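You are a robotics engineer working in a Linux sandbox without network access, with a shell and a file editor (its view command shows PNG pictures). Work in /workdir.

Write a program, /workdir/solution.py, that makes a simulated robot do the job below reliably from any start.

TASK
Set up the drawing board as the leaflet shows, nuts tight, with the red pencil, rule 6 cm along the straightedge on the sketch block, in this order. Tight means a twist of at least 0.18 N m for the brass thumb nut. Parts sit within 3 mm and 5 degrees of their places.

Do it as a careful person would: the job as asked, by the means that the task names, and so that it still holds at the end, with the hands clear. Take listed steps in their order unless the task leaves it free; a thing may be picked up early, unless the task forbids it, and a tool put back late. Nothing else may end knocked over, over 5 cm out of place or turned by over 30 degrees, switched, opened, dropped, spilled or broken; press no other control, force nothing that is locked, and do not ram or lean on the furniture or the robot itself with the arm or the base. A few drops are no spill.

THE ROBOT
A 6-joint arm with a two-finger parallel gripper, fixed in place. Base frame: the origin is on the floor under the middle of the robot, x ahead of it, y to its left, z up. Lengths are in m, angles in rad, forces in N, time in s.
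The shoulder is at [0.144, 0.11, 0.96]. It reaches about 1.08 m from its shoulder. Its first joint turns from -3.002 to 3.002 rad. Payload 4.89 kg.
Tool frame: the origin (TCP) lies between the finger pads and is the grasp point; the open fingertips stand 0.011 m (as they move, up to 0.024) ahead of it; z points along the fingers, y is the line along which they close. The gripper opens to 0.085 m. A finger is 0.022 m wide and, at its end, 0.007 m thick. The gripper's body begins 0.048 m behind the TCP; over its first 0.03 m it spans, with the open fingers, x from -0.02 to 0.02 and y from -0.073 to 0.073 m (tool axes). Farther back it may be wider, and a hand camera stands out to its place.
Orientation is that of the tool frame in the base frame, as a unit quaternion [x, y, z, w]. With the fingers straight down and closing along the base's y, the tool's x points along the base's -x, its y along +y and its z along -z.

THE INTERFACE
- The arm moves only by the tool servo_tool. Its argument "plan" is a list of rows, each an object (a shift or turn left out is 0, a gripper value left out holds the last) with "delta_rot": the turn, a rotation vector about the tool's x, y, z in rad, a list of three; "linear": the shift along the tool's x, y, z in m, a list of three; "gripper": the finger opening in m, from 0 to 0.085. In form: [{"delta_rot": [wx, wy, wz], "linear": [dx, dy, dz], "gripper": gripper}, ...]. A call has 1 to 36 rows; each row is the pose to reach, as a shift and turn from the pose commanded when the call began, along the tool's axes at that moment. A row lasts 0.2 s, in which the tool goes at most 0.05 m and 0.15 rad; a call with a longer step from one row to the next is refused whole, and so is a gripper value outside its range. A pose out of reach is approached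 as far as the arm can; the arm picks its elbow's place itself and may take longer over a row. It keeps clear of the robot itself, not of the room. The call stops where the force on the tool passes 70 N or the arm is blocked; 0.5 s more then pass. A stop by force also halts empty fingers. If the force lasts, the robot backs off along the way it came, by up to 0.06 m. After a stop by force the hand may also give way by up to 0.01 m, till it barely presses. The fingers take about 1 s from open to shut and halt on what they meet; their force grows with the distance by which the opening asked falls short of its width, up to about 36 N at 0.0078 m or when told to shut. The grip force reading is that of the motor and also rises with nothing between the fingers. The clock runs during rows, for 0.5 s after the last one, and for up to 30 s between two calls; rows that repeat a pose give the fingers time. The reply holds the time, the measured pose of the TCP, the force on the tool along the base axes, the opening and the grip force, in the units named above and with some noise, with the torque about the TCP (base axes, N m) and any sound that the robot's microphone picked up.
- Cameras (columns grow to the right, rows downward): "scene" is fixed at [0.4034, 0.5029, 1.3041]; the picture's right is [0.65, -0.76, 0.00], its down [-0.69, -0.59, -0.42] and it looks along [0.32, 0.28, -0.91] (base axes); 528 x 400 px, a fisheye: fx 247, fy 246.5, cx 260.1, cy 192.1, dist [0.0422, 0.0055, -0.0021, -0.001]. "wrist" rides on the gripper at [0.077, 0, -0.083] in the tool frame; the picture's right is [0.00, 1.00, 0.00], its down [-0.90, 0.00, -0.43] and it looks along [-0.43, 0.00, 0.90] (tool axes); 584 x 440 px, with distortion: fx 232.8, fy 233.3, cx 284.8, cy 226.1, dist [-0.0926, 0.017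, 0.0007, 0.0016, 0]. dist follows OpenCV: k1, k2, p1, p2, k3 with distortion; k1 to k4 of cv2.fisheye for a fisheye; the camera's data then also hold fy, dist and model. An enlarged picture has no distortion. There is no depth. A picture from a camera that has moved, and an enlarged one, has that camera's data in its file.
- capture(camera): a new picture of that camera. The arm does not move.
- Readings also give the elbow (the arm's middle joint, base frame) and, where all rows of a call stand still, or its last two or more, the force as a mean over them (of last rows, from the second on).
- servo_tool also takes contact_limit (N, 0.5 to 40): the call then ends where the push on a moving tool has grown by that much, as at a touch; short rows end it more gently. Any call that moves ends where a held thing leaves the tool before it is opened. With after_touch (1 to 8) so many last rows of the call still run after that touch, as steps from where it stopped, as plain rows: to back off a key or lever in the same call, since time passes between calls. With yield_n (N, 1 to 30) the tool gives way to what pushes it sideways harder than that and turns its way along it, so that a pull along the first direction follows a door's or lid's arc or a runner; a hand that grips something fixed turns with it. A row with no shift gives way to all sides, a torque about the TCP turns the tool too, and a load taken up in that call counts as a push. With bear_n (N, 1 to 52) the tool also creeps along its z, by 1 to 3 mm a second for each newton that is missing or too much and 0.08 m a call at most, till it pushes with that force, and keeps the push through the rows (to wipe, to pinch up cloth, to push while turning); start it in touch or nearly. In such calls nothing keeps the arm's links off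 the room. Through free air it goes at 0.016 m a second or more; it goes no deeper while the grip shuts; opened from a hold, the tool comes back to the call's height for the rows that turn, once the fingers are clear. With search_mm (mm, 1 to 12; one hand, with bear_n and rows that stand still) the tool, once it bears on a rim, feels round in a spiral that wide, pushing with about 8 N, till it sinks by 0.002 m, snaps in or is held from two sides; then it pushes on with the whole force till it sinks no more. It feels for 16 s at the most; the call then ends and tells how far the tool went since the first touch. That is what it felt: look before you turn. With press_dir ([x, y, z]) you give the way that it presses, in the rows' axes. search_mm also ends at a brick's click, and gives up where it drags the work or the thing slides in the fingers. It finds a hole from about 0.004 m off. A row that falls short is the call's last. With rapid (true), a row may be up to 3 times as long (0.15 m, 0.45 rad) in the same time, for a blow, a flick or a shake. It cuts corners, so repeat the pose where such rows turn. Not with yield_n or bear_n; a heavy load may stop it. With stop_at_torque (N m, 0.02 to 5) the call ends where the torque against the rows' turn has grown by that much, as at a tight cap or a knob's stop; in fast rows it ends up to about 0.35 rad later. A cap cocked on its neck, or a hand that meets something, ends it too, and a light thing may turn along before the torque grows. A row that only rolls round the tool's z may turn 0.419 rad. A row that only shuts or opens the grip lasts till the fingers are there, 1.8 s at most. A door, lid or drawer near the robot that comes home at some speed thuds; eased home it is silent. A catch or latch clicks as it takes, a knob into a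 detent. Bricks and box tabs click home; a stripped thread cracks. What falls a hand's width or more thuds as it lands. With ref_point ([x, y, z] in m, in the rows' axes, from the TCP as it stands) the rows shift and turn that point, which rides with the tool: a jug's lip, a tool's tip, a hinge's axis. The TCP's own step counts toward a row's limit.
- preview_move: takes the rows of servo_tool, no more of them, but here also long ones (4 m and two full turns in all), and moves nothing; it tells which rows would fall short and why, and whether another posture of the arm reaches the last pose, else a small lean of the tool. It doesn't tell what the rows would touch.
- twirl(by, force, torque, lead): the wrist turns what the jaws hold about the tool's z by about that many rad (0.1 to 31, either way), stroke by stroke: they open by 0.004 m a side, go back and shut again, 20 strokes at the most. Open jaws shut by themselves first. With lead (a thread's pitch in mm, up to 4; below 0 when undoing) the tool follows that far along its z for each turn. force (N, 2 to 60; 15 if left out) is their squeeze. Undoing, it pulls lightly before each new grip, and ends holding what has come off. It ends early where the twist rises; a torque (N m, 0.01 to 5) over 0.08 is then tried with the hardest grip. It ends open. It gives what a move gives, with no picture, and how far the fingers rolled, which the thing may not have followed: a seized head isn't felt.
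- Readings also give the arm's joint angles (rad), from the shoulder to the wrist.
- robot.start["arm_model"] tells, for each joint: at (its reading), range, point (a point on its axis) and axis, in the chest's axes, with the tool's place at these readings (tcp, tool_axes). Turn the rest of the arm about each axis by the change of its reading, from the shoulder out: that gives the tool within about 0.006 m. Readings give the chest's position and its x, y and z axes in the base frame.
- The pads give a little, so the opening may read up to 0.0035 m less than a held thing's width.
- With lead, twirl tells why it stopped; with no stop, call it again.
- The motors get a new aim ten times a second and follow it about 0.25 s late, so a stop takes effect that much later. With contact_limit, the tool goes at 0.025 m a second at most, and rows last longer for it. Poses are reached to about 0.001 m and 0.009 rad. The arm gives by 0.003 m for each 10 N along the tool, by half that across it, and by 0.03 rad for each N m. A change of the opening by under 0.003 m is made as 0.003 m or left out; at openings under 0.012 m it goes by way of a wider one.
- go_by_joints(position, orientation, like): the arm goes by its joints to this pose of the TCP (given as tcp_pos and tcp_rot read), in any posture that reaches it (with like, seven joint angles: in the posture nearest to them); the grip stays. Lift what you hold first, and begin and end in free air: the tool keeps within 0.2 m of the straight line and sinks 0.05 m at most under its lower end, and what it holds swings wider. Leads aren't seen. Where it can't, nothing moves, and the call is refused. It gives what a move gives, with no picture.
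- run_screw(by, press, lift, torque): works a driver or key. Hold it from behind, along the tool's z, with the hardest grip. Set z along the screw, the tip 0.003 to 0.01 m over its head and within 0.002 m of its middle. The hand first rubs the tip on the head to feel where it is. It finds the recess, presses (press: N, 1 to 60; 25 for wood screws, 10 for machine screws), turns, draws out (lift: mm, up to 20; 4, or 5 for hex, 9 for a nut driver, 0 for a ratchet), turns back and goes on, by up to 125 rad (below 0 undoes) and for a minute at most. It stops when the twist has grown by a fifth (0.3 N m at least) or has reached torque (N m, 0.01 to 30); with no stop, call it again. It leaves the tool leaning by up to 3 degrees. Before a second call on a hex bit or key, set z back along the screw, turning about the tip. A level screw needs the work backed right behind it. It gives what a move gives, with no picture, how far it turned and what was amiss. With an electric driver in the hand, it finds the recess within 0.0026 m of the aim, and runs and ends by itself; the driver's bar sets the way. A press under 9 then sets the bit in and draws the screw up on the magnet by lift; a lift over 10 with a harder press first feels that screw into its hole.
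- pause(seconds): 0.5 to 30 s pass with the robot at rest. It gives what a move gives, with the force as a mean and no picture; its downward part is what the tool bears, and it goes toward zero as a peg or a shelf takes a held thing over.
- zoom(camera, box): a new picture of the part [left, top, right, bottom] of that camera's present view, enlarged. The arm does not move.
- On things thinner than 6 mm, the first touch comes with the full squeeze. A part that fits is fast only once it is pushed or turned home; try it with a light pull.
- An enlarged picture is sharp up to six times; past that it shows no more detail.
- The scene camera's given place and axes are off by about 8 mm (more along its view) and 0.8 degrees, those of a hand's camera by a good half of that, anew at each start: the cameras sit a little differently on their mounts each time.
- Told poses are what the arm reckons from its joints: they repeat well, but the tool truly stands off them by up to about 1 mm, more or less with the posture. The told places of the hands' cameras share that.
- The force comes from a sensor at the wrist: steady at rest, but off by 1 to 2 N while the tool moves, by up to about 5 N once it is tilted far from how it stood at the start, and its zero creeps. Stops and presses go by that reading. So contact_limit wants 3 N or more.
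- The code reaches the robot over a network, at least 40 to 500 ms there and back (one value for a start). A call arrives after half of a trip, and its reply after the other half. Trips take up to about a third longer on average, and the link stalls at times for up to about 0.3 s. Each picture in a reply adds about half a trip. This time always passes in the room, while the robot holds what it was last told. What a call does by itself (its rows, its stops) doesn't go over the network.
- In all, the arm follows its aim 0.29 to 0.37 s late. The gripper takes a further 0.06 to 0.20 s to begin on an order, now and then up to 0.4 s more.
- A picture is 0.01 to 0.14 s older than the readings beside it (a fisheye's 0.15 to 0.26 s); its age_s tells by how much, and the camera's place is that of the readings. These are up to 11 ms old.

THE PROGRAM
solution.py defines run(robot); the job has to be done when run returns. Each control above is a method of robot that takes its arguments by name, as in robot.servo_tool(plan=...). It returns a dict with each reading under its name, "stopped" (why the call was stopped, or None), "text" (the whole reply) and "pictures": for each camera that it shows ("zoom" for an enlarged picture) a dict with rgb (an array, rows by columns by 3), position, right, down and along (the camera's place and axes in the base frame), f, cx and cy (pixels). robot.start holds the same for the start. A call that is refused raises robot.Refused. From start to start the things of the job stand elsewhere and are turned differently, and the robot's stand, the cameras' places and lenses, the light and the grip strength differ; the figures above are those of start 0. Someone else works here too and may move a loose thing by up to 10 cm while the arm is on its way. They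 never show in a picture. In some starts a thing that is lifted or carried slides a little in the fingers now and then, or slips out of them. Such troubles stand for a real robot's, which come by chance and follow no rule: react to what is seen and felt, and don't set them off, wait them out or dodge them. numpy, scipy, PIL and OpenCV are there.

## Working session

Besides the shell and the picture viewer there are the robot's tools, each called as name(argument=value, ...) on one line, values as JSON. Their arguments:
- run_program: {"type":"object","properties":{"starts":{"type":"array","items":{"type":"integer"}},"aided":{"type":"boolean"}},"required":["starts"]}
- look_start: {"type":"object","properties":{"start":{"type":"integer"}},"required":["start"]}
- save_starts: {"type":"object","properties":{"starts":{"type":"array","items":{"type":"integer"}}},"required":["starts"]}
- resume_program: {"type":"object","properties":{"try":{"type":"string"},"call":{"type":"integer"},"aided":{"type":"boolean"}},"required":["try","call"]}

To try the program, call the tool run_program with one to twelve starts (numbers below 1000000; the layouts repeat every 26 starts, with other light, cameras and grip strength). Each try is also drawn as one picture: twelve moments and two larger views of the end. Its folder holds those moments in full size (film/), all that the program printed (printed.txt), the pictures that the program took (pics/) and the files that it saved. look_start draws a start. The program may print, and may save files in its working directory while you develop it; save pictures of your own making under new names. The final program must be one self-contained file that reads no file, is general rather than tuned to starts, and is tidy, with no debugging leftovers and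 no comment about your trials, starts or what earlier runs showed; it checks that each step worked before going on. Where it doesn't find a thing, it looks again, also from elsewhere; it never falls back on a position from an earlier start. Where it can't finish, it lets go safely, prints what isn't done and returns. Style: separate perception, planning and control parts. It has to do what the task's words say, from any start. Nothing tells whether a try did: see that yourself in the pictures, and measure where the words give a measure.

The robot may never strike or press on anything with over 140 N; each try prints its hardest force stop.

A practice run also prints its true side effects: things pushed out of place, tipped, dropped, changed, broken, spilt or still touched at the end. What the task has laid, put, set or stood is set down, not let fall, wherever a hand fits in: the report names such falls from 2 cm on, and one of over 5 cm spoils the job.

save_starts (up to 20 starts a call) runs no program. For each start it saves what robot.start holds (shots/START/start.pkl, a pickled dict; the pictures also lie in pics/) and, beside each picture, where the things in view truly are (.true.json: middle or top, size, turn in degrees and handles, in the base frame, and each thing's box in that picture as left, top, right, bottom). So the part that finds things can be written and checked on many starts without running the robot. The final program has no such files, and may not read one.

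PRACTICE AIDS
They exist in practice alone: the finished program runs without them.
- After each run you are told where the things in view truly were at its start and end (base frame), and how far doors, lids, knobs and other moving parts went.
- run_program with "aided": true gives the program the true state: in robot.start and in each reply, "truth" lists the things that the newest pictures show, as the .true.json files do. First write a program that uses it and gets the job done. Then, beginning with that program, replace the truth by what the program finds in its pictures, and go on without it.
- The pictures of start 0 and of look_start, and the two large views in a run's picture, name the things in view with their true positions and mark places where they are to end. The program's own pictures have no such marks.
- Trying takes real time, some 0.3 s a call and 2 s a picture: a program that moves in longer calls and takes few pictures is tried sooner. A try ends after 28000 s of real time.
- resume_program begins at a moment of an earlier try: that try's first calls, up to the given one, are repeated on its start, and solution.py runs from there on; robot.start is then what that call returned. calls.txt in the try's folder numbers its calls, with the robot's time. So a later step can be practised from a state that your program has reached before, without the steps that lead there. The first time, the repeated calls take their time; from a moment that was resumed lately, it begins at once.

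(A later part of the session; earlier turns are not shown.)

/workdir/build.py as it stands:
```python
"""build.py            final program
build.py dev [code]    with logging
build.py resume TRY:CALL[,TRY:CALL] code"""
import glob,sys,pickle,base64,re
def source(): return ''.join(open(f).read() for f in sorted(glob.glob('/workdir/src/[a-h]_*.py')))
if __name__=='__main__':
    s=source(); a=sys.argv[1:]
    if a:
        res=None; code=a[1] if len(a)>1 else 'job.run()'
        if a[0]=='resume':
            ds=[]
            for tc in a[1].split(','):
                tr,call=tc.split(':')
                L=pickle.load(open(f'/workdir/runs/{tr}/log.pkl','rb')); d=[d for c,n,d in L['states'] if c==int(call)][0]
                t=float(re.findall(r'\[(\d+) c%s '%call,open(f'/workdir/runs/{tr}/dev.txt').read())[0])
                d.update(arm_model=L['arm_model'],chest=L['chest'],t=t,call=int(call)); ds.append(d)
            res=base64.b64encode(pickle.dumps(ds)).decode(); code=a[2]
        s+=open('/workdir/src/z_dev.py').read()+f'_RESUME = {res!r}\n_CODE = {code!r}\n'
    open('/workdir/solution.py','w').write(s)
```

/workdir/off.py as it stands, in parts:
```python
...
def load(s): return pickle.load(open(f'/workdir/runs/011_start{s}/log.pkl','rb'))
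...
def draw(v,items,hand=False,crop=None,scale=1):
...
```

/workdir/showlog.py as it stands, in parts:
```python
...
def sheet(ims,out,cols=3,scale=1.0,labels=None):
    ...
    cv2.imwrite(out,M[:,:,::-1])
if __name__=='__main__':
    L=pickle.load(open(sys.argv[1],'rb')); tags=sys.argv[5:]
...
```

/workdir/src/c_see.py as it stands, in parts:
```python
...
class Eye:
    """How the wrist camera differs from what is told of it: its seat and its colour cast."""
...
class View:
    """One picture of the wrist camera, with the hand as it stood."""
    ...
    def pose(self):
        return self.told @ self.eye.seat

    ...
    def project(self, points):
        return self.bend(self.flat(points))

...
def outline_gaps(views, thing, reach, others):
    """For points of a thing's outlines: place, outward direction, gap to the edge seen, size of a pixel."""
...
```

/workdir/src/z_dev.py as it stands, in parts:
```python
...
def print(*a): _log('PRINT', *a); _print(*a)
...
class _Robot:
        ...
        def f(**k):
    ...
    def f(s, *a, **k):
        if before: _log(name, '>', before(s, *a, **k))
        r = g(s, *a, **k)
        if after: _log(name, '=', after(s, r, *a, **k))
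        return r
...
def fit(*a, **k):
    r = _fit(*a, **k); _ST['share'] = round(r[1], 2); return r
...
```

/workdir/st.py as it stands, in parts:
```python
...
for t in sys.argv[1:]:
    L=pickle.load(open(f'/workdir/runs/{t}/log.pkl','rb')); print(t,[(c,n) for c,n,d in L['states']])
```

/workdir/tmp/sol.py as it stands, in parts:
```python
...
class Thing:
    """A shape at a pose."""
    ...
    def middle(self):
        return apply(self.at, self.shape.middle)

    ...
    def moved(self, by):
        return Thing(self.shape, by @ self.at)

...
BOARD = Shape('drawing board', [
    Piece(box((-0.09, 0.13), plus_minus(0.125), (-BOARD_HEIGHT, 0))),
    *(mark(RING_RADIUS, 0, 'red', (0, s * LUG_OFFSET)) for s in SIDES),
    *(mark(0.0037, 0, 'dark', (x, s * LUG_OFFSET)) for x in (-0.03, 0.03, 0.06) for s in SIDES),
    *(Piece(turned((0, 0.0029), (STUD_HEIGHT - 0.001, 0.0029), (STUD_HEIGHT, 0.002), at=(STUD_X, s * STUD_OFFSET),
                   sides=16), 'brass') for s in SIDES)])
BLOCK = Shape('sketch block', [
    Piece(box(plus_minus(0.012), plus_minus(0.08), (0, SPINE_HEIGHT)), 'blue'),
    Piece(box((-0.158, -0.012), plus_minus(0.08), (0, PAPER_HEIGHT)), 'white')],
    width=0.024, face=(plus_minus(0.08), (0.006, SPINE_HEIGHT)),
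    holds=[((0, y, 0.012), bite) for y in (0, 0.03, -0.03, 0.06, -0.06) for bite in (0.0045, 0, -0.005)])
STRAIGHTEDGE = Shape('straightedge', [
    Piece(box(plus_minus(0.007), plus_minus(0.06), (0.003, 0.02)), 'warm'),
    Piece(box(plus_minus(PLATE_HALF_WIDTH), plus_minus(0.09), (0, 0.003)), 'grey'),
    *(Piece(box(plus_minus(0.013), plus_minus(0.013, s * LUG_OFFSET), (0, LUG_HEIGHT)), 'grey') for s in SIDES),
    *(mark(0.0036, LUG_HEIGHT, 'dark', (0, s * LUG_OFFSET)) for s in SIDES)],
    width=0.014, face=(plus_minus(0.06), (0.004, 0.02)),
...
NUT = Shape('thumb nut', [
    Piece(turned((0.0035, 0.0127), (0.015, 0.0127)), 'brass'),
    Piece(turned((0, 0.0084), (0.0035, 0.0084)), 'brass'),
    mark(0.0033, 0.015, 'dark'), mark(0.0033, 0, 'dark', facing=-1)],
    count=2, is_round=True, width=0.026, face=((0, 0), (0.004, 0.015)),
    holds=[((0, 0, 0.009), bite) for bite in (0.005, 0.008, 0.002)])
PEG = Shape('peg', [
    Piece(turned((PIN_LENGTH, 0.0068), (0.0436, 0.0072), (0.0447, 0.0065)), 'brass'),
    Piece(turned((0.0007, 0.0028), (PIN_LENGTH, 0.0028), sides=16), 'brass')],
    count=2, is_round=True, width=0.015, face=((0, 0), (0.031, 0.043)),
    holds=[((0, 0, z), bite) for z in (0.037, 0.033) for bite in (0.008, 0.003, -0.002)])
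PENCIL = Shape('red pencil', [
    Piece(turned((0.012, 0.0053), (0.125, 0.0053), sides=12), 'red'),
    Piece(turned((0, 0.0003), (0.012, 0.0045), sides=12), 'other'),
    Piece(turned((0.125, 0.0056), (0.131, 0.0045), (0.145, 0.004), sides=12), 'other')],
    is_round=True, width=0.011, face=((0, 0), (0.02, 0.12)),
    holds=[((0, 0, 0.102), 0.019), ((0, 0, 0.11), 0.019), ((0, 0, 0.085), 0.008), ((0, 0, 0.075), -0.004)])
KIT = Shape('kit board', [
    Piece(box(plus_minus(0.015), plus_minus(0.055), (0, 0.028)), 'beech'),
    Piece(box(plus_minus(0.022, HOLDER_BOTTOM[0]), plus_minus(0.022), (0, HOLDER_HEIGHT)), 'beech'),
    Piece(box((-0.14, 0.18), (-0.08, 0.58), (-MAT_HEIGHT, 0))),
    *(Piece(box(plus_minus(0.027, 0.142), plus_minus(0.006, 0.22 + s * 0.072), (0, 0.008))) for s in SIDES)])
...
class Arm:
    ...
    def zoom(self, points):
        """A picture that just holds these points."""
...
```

```bash
cd /workdir; grep -v "roll =" runs/014*/dev.txt | sed 's/; the commanded pose.*got//' | cut -c1-250 
```

```text
[0 c202 p0] fit_part > 
[384 c210 p4] survey = red pencil [ 136.4 -221.6  -28.4] lean 1.8 yaw -6.1; peg [ 218.8 -228.6  -29.7] lean 2.1 yaw 0.5; thumb nut [  -5.4 -301.   -23.1] lean 54.5 yaw 5.3; peg [ -65.6 -277.3  -20.1] lean 0.7 yaw -2.2
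[394 c219 p10] examine = thumb nut [  -5.8 -302.   -22. ] lean 48.2 yaw 7.2 s0.43
[394 c219 p10] take > slope 48>0 open 0.040 yaw -90>15 grasp [ 0.      0.     27.7018]
[410 c224 p11] touch = False [0.5886 0.0674 0.7555]
[413 c226 p11] take = thumb nut [  -5.7 -302.6  -22. ] lean 48.2 yaw -90.1 s0.9 w 0.0252 load [ 0.869  -0.     27.5922]
[425 c229 p12] regard s0.87 shift [-0.4782  0.2604 -0.6324] turn [ 0.   0.3 -0. ]
[425 c230 p13] track_board = True [0.5948 0.3907 0.7597] yaw -0.07 s0.9
[430 c233 p13]    servo_tool stopped in row 8: the force on the tool changed by as much as was asked [0.6998, 0.3352, 0.809] F [-0.7, 0.4, 0.8] M [-0.08, -0.03, -0.01] w 0.0252 {}
[430 c233 p13] touch = True thumb nut [104.9 -55.4  22.4] lean 0.4 yaw 14.9
[433 c235 p13] touch = False [0.6999 0.3352 0.8394]
[434 c236 p13] fit_part = False
[434 c236 p13] fit_part > 
[444 c245 p19] track_board = True [0.5948 0.3909 0.7597] yaw 0.01 s0.75
[444 c245 p19] examine = thumb nut [105.  -55.2  21.6] lean 0.0 yaw 16.9 s0.82
[444 c245 p19] fit_part = True
[444 c245 p19] tighten > 
[456 c250 p19] touch = False [0.7004 0.3357 0.8061]
[564 c272 p19] time: 564.0 | tcp_pos: [0.6997, 0.3354, 0.805] | tcp_rot: [0.554, 0.832, -0.002, 0.005] | wrist_force: [-0.9, 0.1, 0.6] | mean force: [-0.63, 0.14, 0.56] | ft_torque: [-0.04, -0.13, -0.01] | grip_width: 0.0384 | grasp_force: 0.0 | join
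[564 c272 p19]    twirl the twist at the wrist rose to the torque asked for [0.6997, 0.3354, 0.805] F [-0.63, 0.14, 0.56] M [-0.04, -0.13, -0.01] w 0.0384 {'fingers rolled': 11.222}
[579 c283 p25] track_board = True [0.5948 0.3911 0.7597] yaw 0.02 s0.73
[579 c283 p25] examine = thumb nut [105.2 -55.1  15.5] lean 0.0 yaw 17.7 s0.71
[579 c283 p25] tighten = True
[579 c283 p25] fit_part > 
[592 c291 p29] survey = straightedge [176.8  -0.5 -12.2] lean 2.7 yaw 180.0
[601 c303 p38] examine = straightedge [176.8  -0.2 -12.2] lean 0.0 yaw 179.9 s0.71
[601 c303 p38] take > slope 0>0 open 0.028 yaw 90>90 grasp [ 0.      0.     30.1802]
[613 c308 p39] touch = False [0.7719 0.3911 0.7774]
[616 c310 p39] take = straightedge [176.8  -0.3 -12.2] lean 0.0 yaw 180.0 s0.77 w 0.0139 load [ 0.3199 -0.     29.8631]
[620 c312 p40] regard s0.48 shift [-0.0274  0.4944  0.259 ] turn [ 0.  -0.1  0. ]
[620 c313 p41] track_board = True [0.5944 0.391  0.7597] yaw -0.06 s0.8
[625 c316 p41]    servo_tool stopped in row 7: the force on the tool changed by as much as was asked [0.5951, 0.3913, 0.7945] F [-0.3, -0.1, -1.9] M [0.01, -0.07, -0.01] w 0.0139 {}
[625 c316 p41] touch = True straightedge [0.2 0.1 4.7] lean 0.0 yaw -180.0
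[628 c318 p41] touch = False [0.5952 0.3913 0.8248]
[629 c319 p41] fit_part = False
[629 c319 p41] fit_part > 
[641 c331 p50] track_board = True [0.5949 0.3913 0.7597] yaw -0.02 s0.75
[641 c331 p50] examine = straightedge [ 0.2 -0.3  5. ] lean 0.0 yaw 179.9 s0.47
[641 c331 p50] fit_part = True
[651 c343 p59] track_board = True [0.5948 0.391  0.7596] yaw -0.02 s0.75
[651 c343 p59] examine = straightedge [0.2 0.1 5. ] lean 0.0 yaw 179.9 s0.49
[651 c343 p59] fit_part > 
[664 c351 p63] survey = red pencil [ 136.  -221.7  -28.4] lean 1.8 yaw -6.1; peg [ 218.4 -228.6  -29.7] lean 2.1 yaw 0.4; peg [ -66.  -277.2  -20. ] lean 0.7 yaw -2.2
[674 c360 p69] examine = peg [ -66. -277.  -20.] lean 0.0 yaw -2.0 s0.79
[674 c360 p69] take > slope 0>0 open 0.029 yaw -0>30 grasp [ 0.      0.     53.1647]
[683 c365 p70] touch = False [0.5288 0.114  0.7929]
[686 c367 p70] take = peg [ -66. -277.  -20.] lean 0.0 yaw 0.0 s0.81 w 0.0145 load [ 0.1659 -0.     53.355 ]
[693 c369 p71] regard s0.69 shift [0.3538 0.0614 6.7605] turn [ 0.  -0.2  0. ]
[693 c370 p72] track_board = True [0.5947 0.3914 0.7596] yaw -0.01 s0.87
[698 c373 p72]    servo_tool stopped in row 6: the force on the tool changed by as much as was asked [0.5957, 0.4948, 0.8343] F [-0.9, 0.3, 0.5] M [-0.09, -0.12, 0.0] w 0.0145 {}
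[698 c373 p72] touch = True peg [  0.5 103.2  14.5] lean 0.1 yaw 30.0
[701 c376 p72]    servo_tool stopped in row 5: the force on the tool changed by as much as was asked [0.5965, 0.4954, 0.8349] F [-0.1, -0.2, 0.1] M [-0.02, 0.01, -0.01] w 0.0145 {}
[701 c376 p72] touch = True peg [  1.3 103.8  15.1] lean 0.1 yaw 30.0
[705 c379 p72]    servo_tool stopped in row 5: the force on the tool changed by as much as was asked [0.5954, 0.4952, 0.8342] F [-0.7, 0.1, -0.6] M [-0.03, -0.1, 0.0] w 0.0145 {}
[705 c379 p72] touch = True peg [ -0.1 103.3  14.5] lean 0.3 yaw 30.0
[711 c384 p72] touch = False peg [ -1.  103.3   8.3] lean 0.2 yaw 30.0
[716 c387 p72]    servo_tool stopped in row 15: the force on the tool changed by as much as was asked [0.5949, 0.4943, 0.8106] F [-0.3, 0.1, 1.0] M [-0.02, -0.1, 0.03] w 0.0145 {}
[716 c387 p72] touch = True peg [ -0.2 102.8  -9.2] lean 0.2 yaw 30.0
[720 c389 p72] touch = False [0.595  0.494  0.8408]
[721 c390 p72] fit_part = False
[721 c390 p72] fit_part > 
[730 c399 p78] track_board = True [0.5945 0.3911 0.7596] yaw -0.08 s0.76
[730 c399 p78] examine = peg [  0.  102.9 -10. ] lean 0.0 yaw 31.7 s0.25
[730 c399 p78] fit_part = True
[741 c411 p87] track_board = True [0.5948 0.3912 0.7596] yaw 0.04 s0.75
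[741 c411 p87] examine = straightedge [0.2 0.2 5. ] lean 0.0 yaw 179.9 s0.45
[741 c411 p87] fit_part > 
[754 c419 p91] survey = red pencil [ 135.9 -222.1  -28.3] lean 1.8 yaw -6.2; peg [ 218.2 -229.1  -29.6] lean 2.1 yaw 0.4
[764 c428 p97] examine = peg [ 219.  -230.6  -29. ] lean 0.0 yaw 0.2 s0.86
[764 c428 p97] take > slope 0>0 open 0.029 yaw 30>15 grasp [ 0.      0.     53.1647]
[771 c432 p98] touch = False [0.8132 0.1609 0.7839]
[774 c434 p98] take = peg [ 218.7 -230.5  -29. ] lean 0.0 yaw -0.0 s0.86 w 0.0148 load [-0.5098 -0.     53.1822]
[785 c437 p99] regard s0.8 shift [-0.0296  0.4749 -0.6588] turn [0. 0. 0.]
[785 c438 p100] track_board = True [0.5949 0.3909 0.7596] yaw -0.11 s0.7
[790 c441 p100] touch = False peg [   0.4 -102.8    8.2] lean 0.1 yaw -15.0
[794 c443 p100]    servo_tool stopped in row 15: the force on the tool changed by as much as was asked [0.5946, 0.2873, 0.802] F [0.0, 0.4, 0.1] M [-0.08, -0.04, -0.01] w 0.0148 {}
[794 c443 p100] touch = True peg [   0.2 -103.   -10.1] lean 0.1 yaw -15.0
[797 c445 p100] touch = False [0.5943 0.287  0.8317]
[798 c446 p100] fit_part = False
[798 c446 p100] fit_part > 
[808 c455 p106] track_board = True [0.5948 0.3911 0.7596] yaw -0.04 s0.7
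[808 c455 p106] examine = peg [   0.4 -103.2  -10.1] lean 0.0 yaw -14.7 s0.73
[808 c455 p106] fit_part = True
[808 c455 p106] try_line > 
[818 c467 p115] track_board = True [0.5948 0.3913 0.7596] yaw -0.03 s0.71
[818 c467 p115] examine = straightedge [0.1 0.  5. ] lean 0.0 yaw 179.9 s0.42
[832 c475 p119] survey = red pencil [ 136.1 -221.9  -28.3] lean 1.8 yaw -6.1
[842 c484 p125] examine = red pencil [ 135.4 -220.6  -16. ] lean 1.8 yaw -7.1 s0.69
[842 c484 p125] take > slope 2>0 open 0.025 yaw 0>-0 grasp [  0.    0.  107.2]
[851 c489 p126] touch = False [0.7263 0.1696 0.8506]
[854 c491 p126] take = red pencil [ 135.1 -221.7  -16. ] lean 1.8 yaw 0.0 s0.7 w 0.0109 load [ -0.1154  -0.     107.1077]
[860 c493 p127] regard s0.7 shift [-0.0664  0.2809  0.0911] turn [ 0.  -0.1 -0. ]
[865 c496 p127]    servo_tool stopped in row 11: the force on the tool changed by as much as was asked [0.5707, 0.359, 0.8717] F [-0.3, 0.5, 0.5] M [-0.09, -0.04, -0.02] w 0.0109 {}
[865 c496 p127] touch = True red pencil [-24.8 -32.2   4.9] lean 0.2 yaw -0.2
[867 c498 p127]    pause None [0.5706, 0.359, 0.8737] F [-0.68, 0.43, -0.03] M [-0.12, -0.11, -0.02] w 0.0109 {}
[869 c500 p127]    pause None [0.5707, 0.359, 0.8737] F [-0.67, 0.44, -0.01] M [-0.12, -0.16, -0.01] w 0.0109 {}
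[871 c502 p127]    pause None [0.5719, 0.3588, 0.8739] F [-0.83, 0.49, -0.12] M [-0.13, -0.13, -0.03] w 0.0109 {}
[873 c504 p127]    pause None [0.5719, 0.3588, 0.8739] F [-0.82, 0.48, -0.14] M [-0.12, -0.11, -0.03] w 0.0109 {}
[876 c506 p127]    pause None [0.5731, 0.3593, 0.8734] F [-1.79, 0.43, 0.06] M [-0.14, 0.05, -0.02] w 0.0109 {}
[878 c507 p127]    servo_tool None [0.573, 0.3595, 0.8717] F [-1.21, 0.36, 2.14] M [-0.06, -0.07, -0.04] w 0.0109 {}
[885 c508 p127]    servo_tool None [0.573, 0.4221, 0.8719] F [-1.13, -1.13, 3.06] M [-0.16, -0.06, -0.03] w 0.0109 {}
[893 c511 p128] regard s0.69 shift [0.0578 0.4495 3.2899] turn [-0.  -0.1 -0. ]
[907 c517 p128]    servo_tool stopped in row 5: the force on the tool changed by as much as was asked [0.7306, 0.1704, 0.851] F [-0.1, 0.2, 0.6] M [-0.04, -0.02, 0.02] w 0.0109 {}
[907 c517 p128] touch = True red pencil [ 135.8 -220.1  -19.1] lean 0.3 yaw -0.2
[910 c519 p128] touch = False [0.7305 0.1705 0.8807]
[915 c522 p129] PRINT The line measures 6.2 cm.
[915 c522 p129] try_line = True
[915 c522 p129] end
[915 c522 p129] END real 704
```

View /workdir/runs/014_start0/film.png

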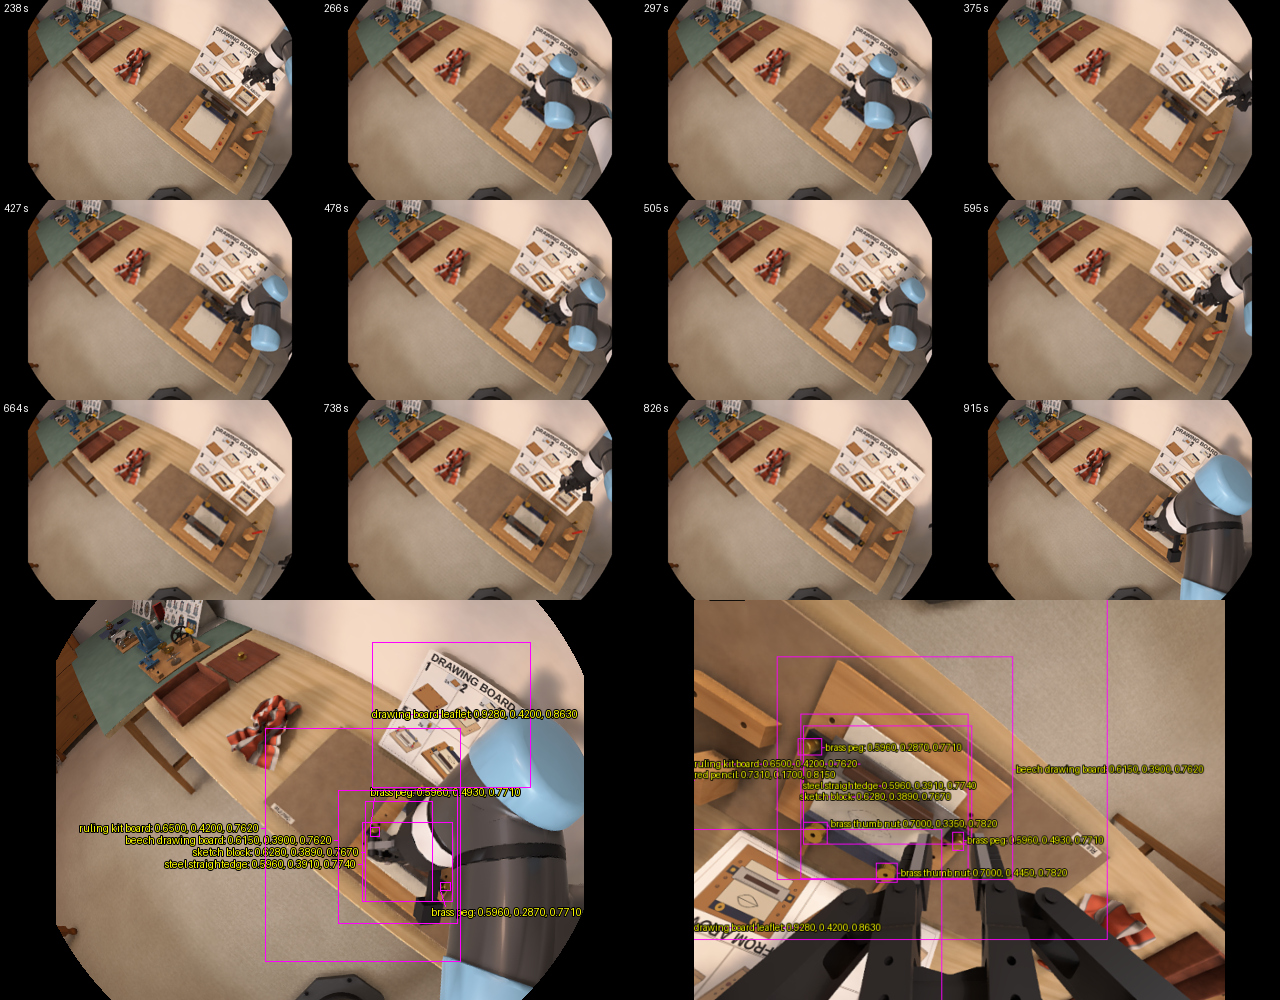

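```bash
cd /workdir; cat showlog.py; ls runs/014_start0 runs/014_start0/pics | head -30; ls runs/014_start0/pics | tail -4; cat > vw.py <<'E'
"""vw.py TRY idx... : overlays of logged views (idx = picture number as in dev.txt pN, 1-based)"""
from off import *
SH={s.name:s for s in (BOARD, KIT, BLOCK, STRAIGHTEDGE, PENCIL, NUT, PEG)}
def log(t):
    L=pickle.load(open(f'/workdir/runs/{t}/log.pkl','rb')); eye=Eye(); eye.seat,eye.gains=L['seat'],L['gains']; L['eye']=eye; return L
def view(L,i):
    l=L['views'][i-1]; p=dict(l['pic']); p['rgb']=cv2.imdecode(p['rgb'],cv2.IMREAD_COLOR)
    return View(p,L['eye'],l['T'],l['w'])
def things(L,i): return [Thing(SH[n],a) for n,a in L['views'][i-1]['things']]
def grid(ims,cols,path='/workdir/tmp/v.png'):
    h=max(i.shape[0] for i in ims); w=max(i.shape[1] for i in ims); rows=(len(ims)+cols-1)//cols
    S=np.zeros((rows*h,cols*w,3),np.uint8)
    for k,im in enumerate(ims): S[k//cols*h:k//cols*h+im.shape[0],k%cols*w:k%cols*w+im.shape[1]]=im
    cv2.imwrite(path,S[...,::-1])
if __name__=='__main__':
    a=sys.argv[1:]; raw='raw' in a; a=[x for x in a if x!='raw']; L=log(a[0]); ims=[]
    for i in map(int,a[1:]):
        v=view(L,i); im=draw(v,[] if raw else things(L,min(i+1,len(L['views']))) ); im=cv2.resize(im,(584,440),interpolation=cv2.INTER_AREA); cv2.putText(im,str(i),(5,20),0,0.7,(255,0,255),2); ims.append(im)
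    grid(ims,min(len(ims),3 if len(ims)!=4 else 2))
E
python3 vw.py 014_start0 raw 129 128 76 78 110 111
```

```text
import pickle,sys,numpy as np,cv2
def sheet(ims,out,cols=3,scale=1.0,labels=None):
    ims=[cv2.resize(i,None,fx=scale,fy=scale,interpolation=cv2.INTER_AREA if scale<1 else cv2.INTER_CUBIC) if scale!=1 else i.copy() for i in ims]
    w=max(i.shape[1] for i in ims);h=max(i.shape[0] for i in ims)
    rows=(len(ims)+cols-1)//cols
    M=np.zeros((h*rows,w*cols,3),np.uint8)
    for k,i in enumerate(ims):
        if i.ndim==2: i=np.dstack([i]*3)
        i=np.ascontiguousarray(i)
        if labels is not None: cv2.putText(i,str(labels[k]),(3,15),0,0.5,(0,255,255),1)
        M[(k//cols)*h:(k//cols)*h+i.shape[0],(k%cols)*w:(k%cols)*w+i.shape[1]]=i
    cv2.imwrite(out,M[:,:,::-1])
if __name__=='__main__':
    L=pickle.load(open(sys.argv[1],'rb')); tags=sys.argv[5:]
    idx=[i for i,l in enumerate(L) if l['tag'] in tags or str(i) in tags]
    sheet([L[i]['pic']['rgb'] for i in idx],sys.argv[2],int(sys.argv[3]),float(sys.argv[4]),idx)
runs/014_start0:
calls.txt
dev.txt
film
film.png
log.pkl
pics
printed.txt
solution.py

runs/014_start0/pics:
235_zoom.json
235_zoom.png
237_wrist.json
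237_wrist.png
240_wrist.json
240_wrist.png
242_wrist.json
242_wrist.png
244_wrist.json
244_wrist.png
246_wrist.json
246_wrist.png
248_wrist.json
248_wrist.png
249_zoom.json
249_zoom.png
251_wrist.json
251_wrist.png
252_zoom.json
561_zoom.json
561_zoom.png
572_zoom.json
572_zoom.png
```

View /workdir/tmp/v.png

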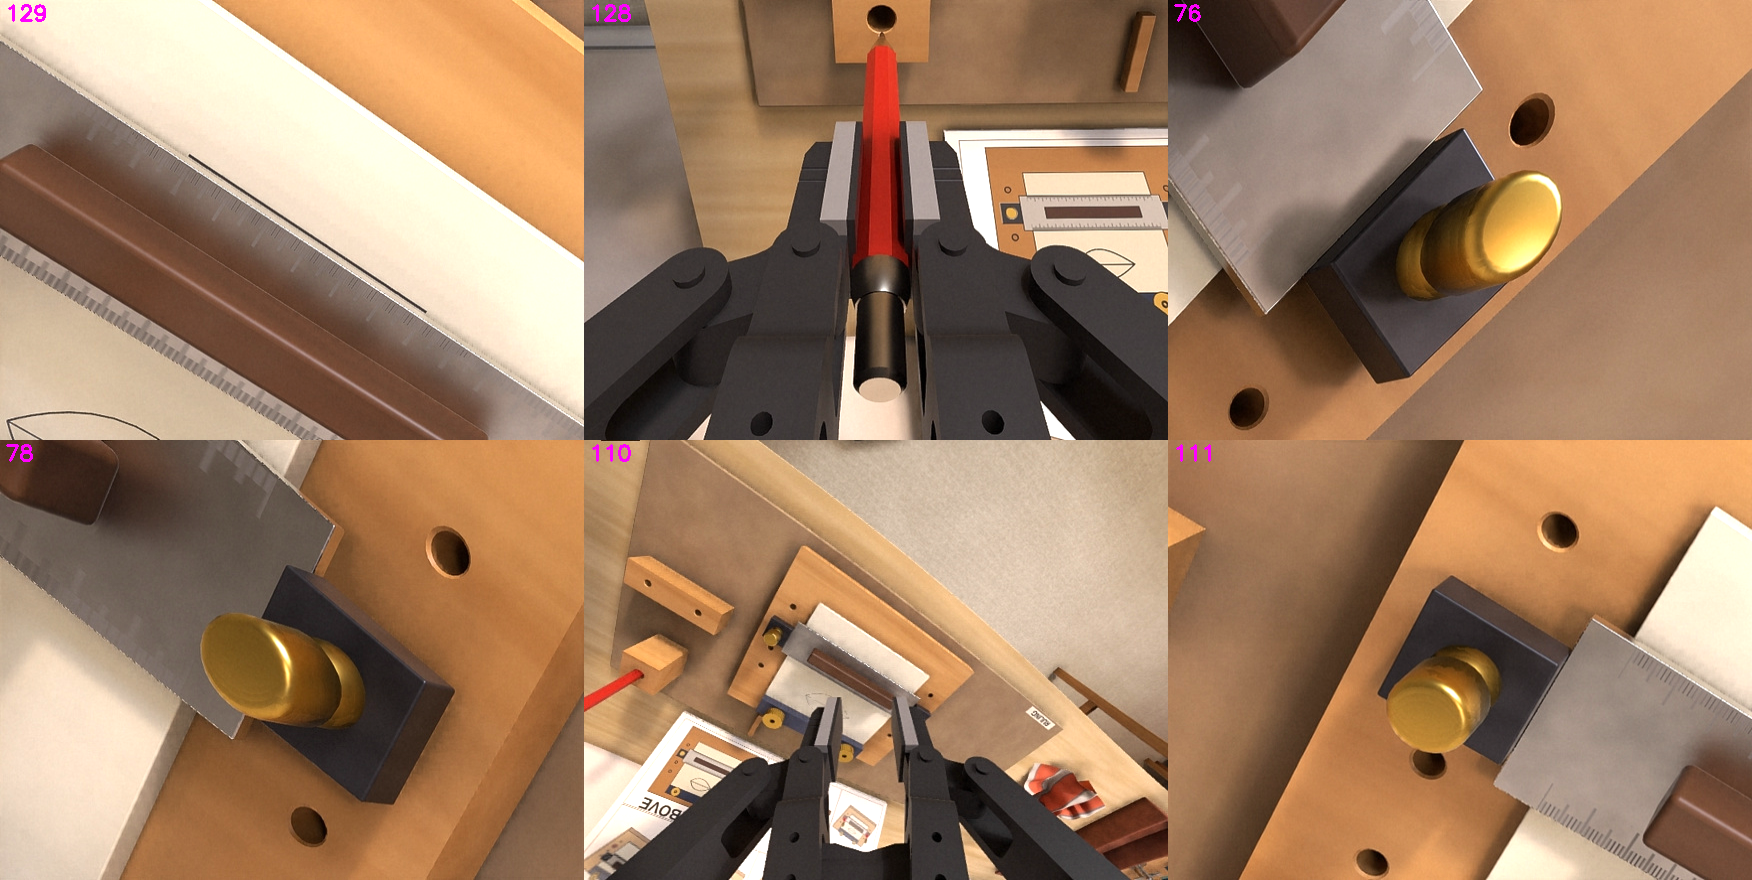

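```bash
cd /workdir; ls runs/001_start0/pics | head -40; ls tmp | head -80
```

```text
000_scene.json
000_scene.png
000_wrist.json
000_wrist.png
001_zoom.json
001_zoom.png
002_zoom.json
002_zoom.png
003_zoom.json
003_zoom.png
004_zoom.json
004_zoom.png
005_zoom.json
005_zoom.png
006_zoom.json
006_zoom.png
007_zoom.json
007_zoom.png
008_zoom.json
008_zoom.png
009_zoom.json
009_zoom.png
010_zoom.json
010_zoom.png
a.png
b.png
c.png
cal4.npy
d.png
o1
o2
scene1.pkl
scene10.pkl
scene11.pkl
scene12.pkl
scene2.pkl
scene3.pkl
scene4.pkl
scene5.pkl
scene6.pkl
scene7.pkl
scene8.pkl
scene9.pkl
sol.py
v.png
```

```bash
cd /workdir; python3 - <<'E'
import cv2,glob,numpy as np
from showlog import sheet
fs=sorted(glob.glob('runs/001_start0/pics/*zoom.png'))
sheet([cv2.imread(f)[...,::-1] for f in fs[:6]],'tmp/v.png',3,1.0,[f[-12:] for f in fs[:6]])
E
```

```text
(no output)
```

View /workdir/tmp/v.png

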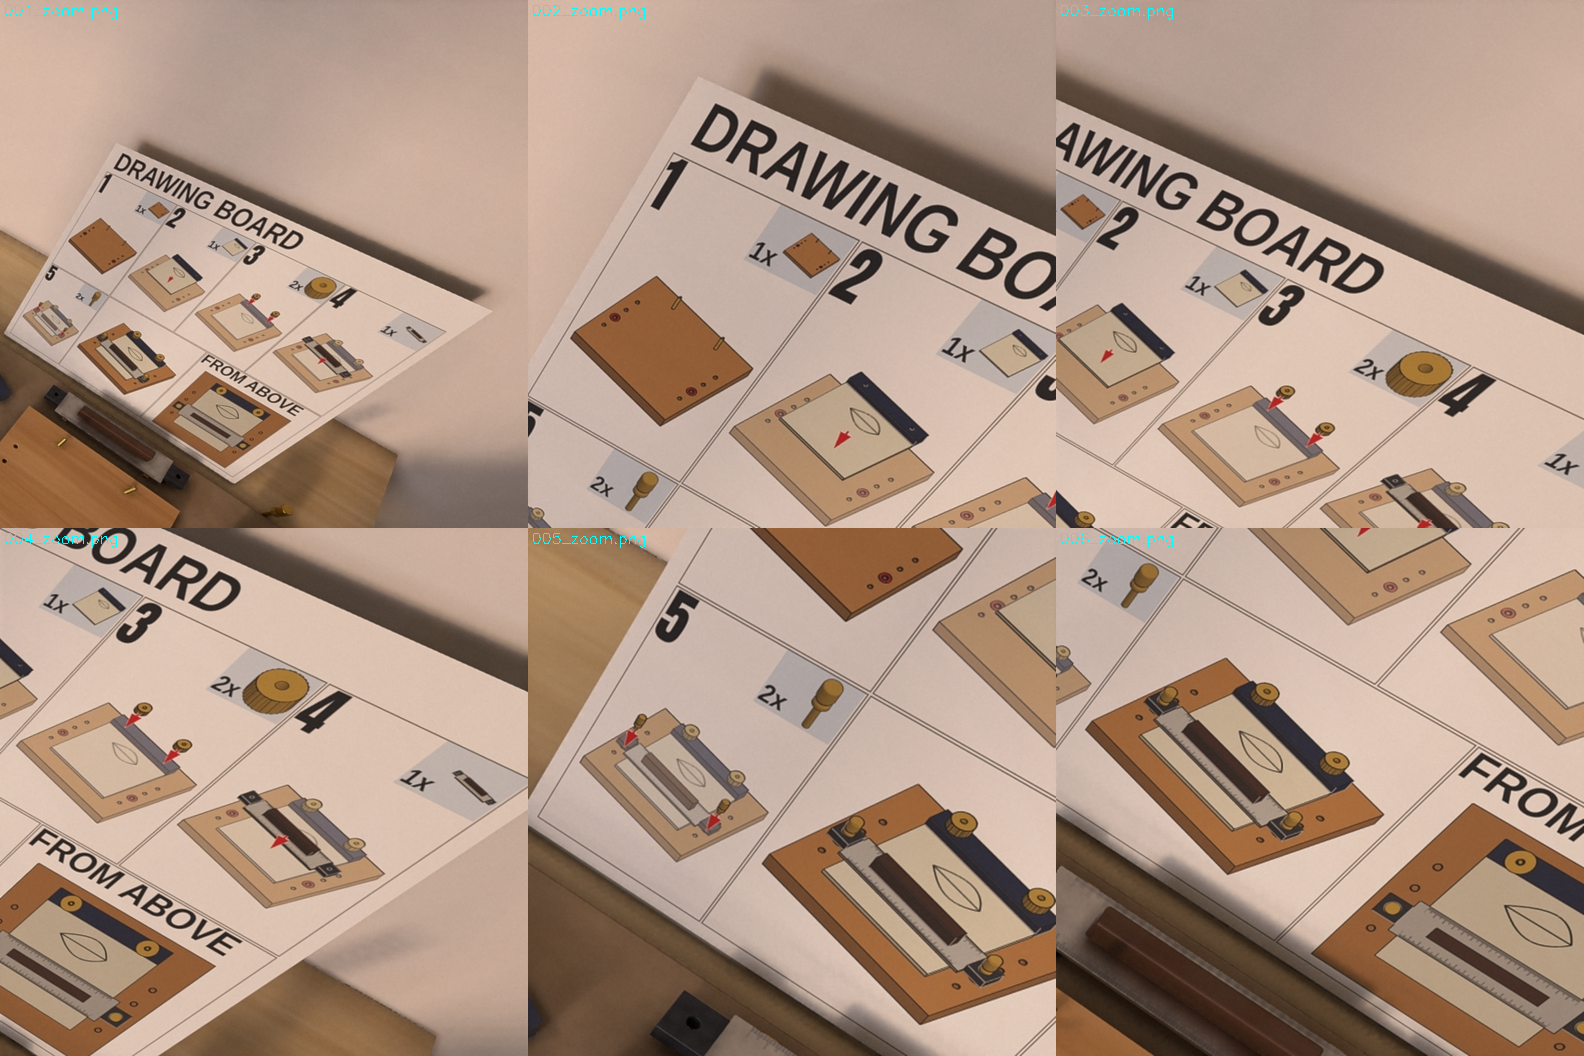

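```bash
cd /workdir; ls shots | tr '\n' ' '; cat > t11.py <<'E'
from vw import *
def gapdraw(v,th,others,reach=0.001,scale=1):
    im=np.clip(v.rgb*1.2,0,255).astype(np.uint8); im=cv2.resize(im,None,fx=scale,fy=scale,interpolation=cv2.INTER_CUBIC)
    P,O,G,px=outline_gaps([v],th,reach,others); sc=np.exp(-0.5*(G/(0.0004+0.7*px))**2)
    for u,s in zip((v.project(P)+0.5)*scale-0.5,sc):
        cv2.circle(im,tuple(u.round().astype(int).tolist()),2,(255,0,0) if not s>0.05 else (255,255,0) if s<0.6 else (0,255,0),-1)
    cv2.putText(im,f'{np.nansum(sc)/max(1,len(sc)):.2f} n{len(sc)}',(5,20),0,0.7,(255,0,255),2)
    return im
if __name__=='__main__':
    L=log(sys.argv[1]); ims=[]
    for a in sys.argv[3:]:
        i,j=(map(int,a.split(':')) if ':' in a else (int(a),int(a)+1))
        T=things(L,min(j,len(L['views']))); v=view(L,i)
        c=[t for t in T if t.shape.name.startswith(sys.argv[2])]
        th=min(c,key=lambda t:np.linalg.norm(v.project(t.middle[None])[0]-v.size/2))
        ims.append(gapdraw(v,th,[t for t in T if t is not th]))
    grid(ims,min(3,len(ims)))
E
python3 t11.py 014_start0 str 107:116 108:116 109:116 110:116 111:116 112:116
```

```text
0 1 10 11 12 2 3 4 5 6 7 8 9 
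```

View /workdir/tmp/v.png

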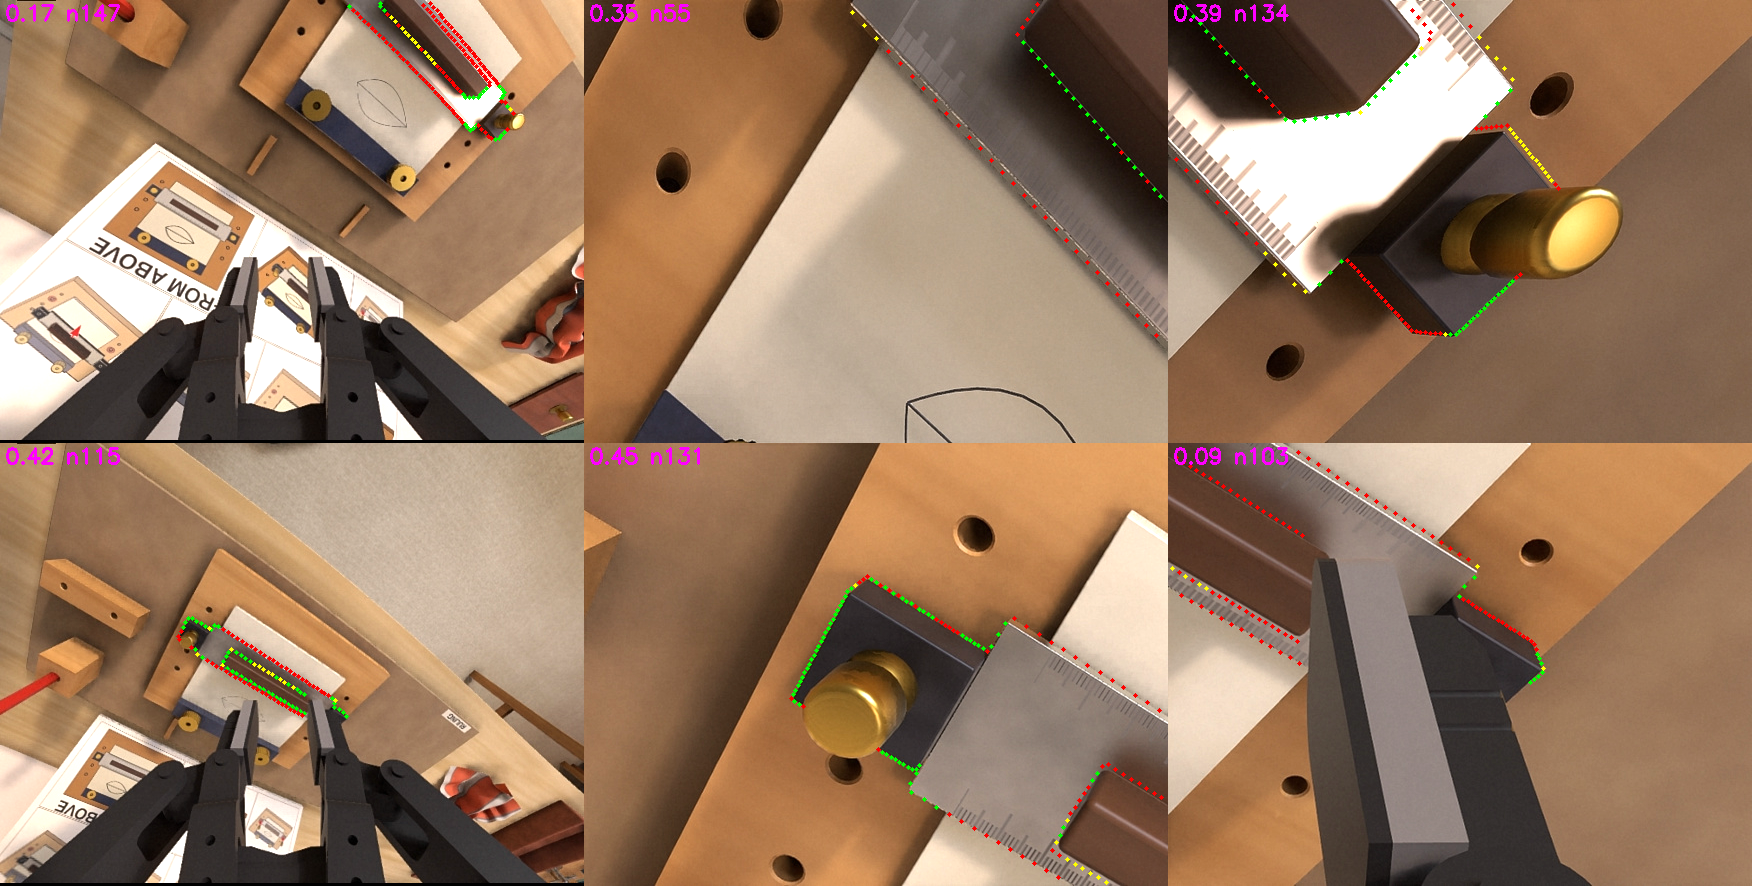

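```bash
cd /workdir; python3 t11.py 014_start0 red 121:126 123:126 125:126 126:126 127:128 128:129
```

```text
(no output)
```

View /workdir/tmp/v.png

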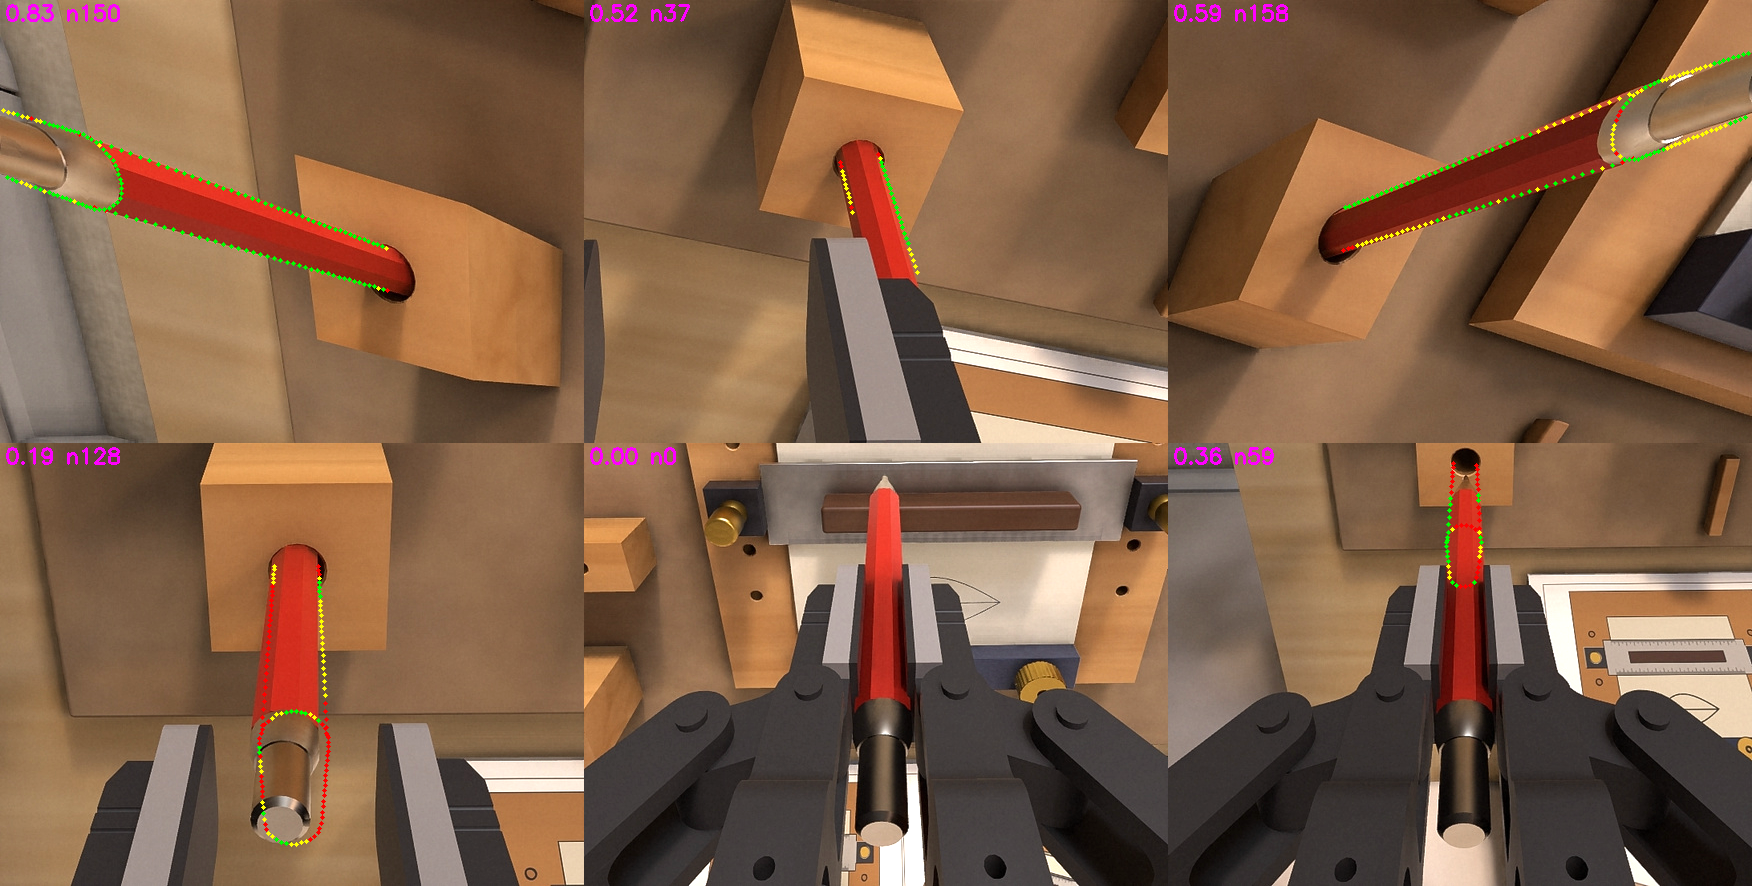

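```bash
cd /workdir; cat > t12.py <<'E'
from t11 import *
L=log('014_start0'); ims=[]
for i in (127,128):
    v=view(L,i); th=things(L,i)[-1]
    ims.append(gapdraw(v,th,[],scale=2)[:, 380:800])
    for dz in (-0.004,0,0.004):
        t2,s=fit([v],th.moved(pose((0,0,dz))),(),0.007,(0.0008,0.0004,0.003),(0.002,0.02,0.002),v.tool[:3,:3])
        print(i,dz,(t2.at[:3,3]-th.at[:3,3])*1000,s)
    ims.append(gapdraw(v,t2,[],scale=2)[:, 380:800])
grid(ims,4)
E
python3 t12.py
```

```text
127 -0.004 [-0.1402  0.2954 -3.844 ] 0.6145832863441607
127 0 [ 0.0638  0.2868 -0.0939] 0.7017230009892171
127 0.004 [-0.2958  0.0994  6.8575] 0.6543226773850571
128 -0.004 [-0.0948  0.4618 -3.7283] 0.6891943733447912
128 0 [-0.0511  0.4478 -3.2909] 0.6883762470768383
128 0.004 [-0.0809  0.371   7.1912] 0.6674728421035309
```

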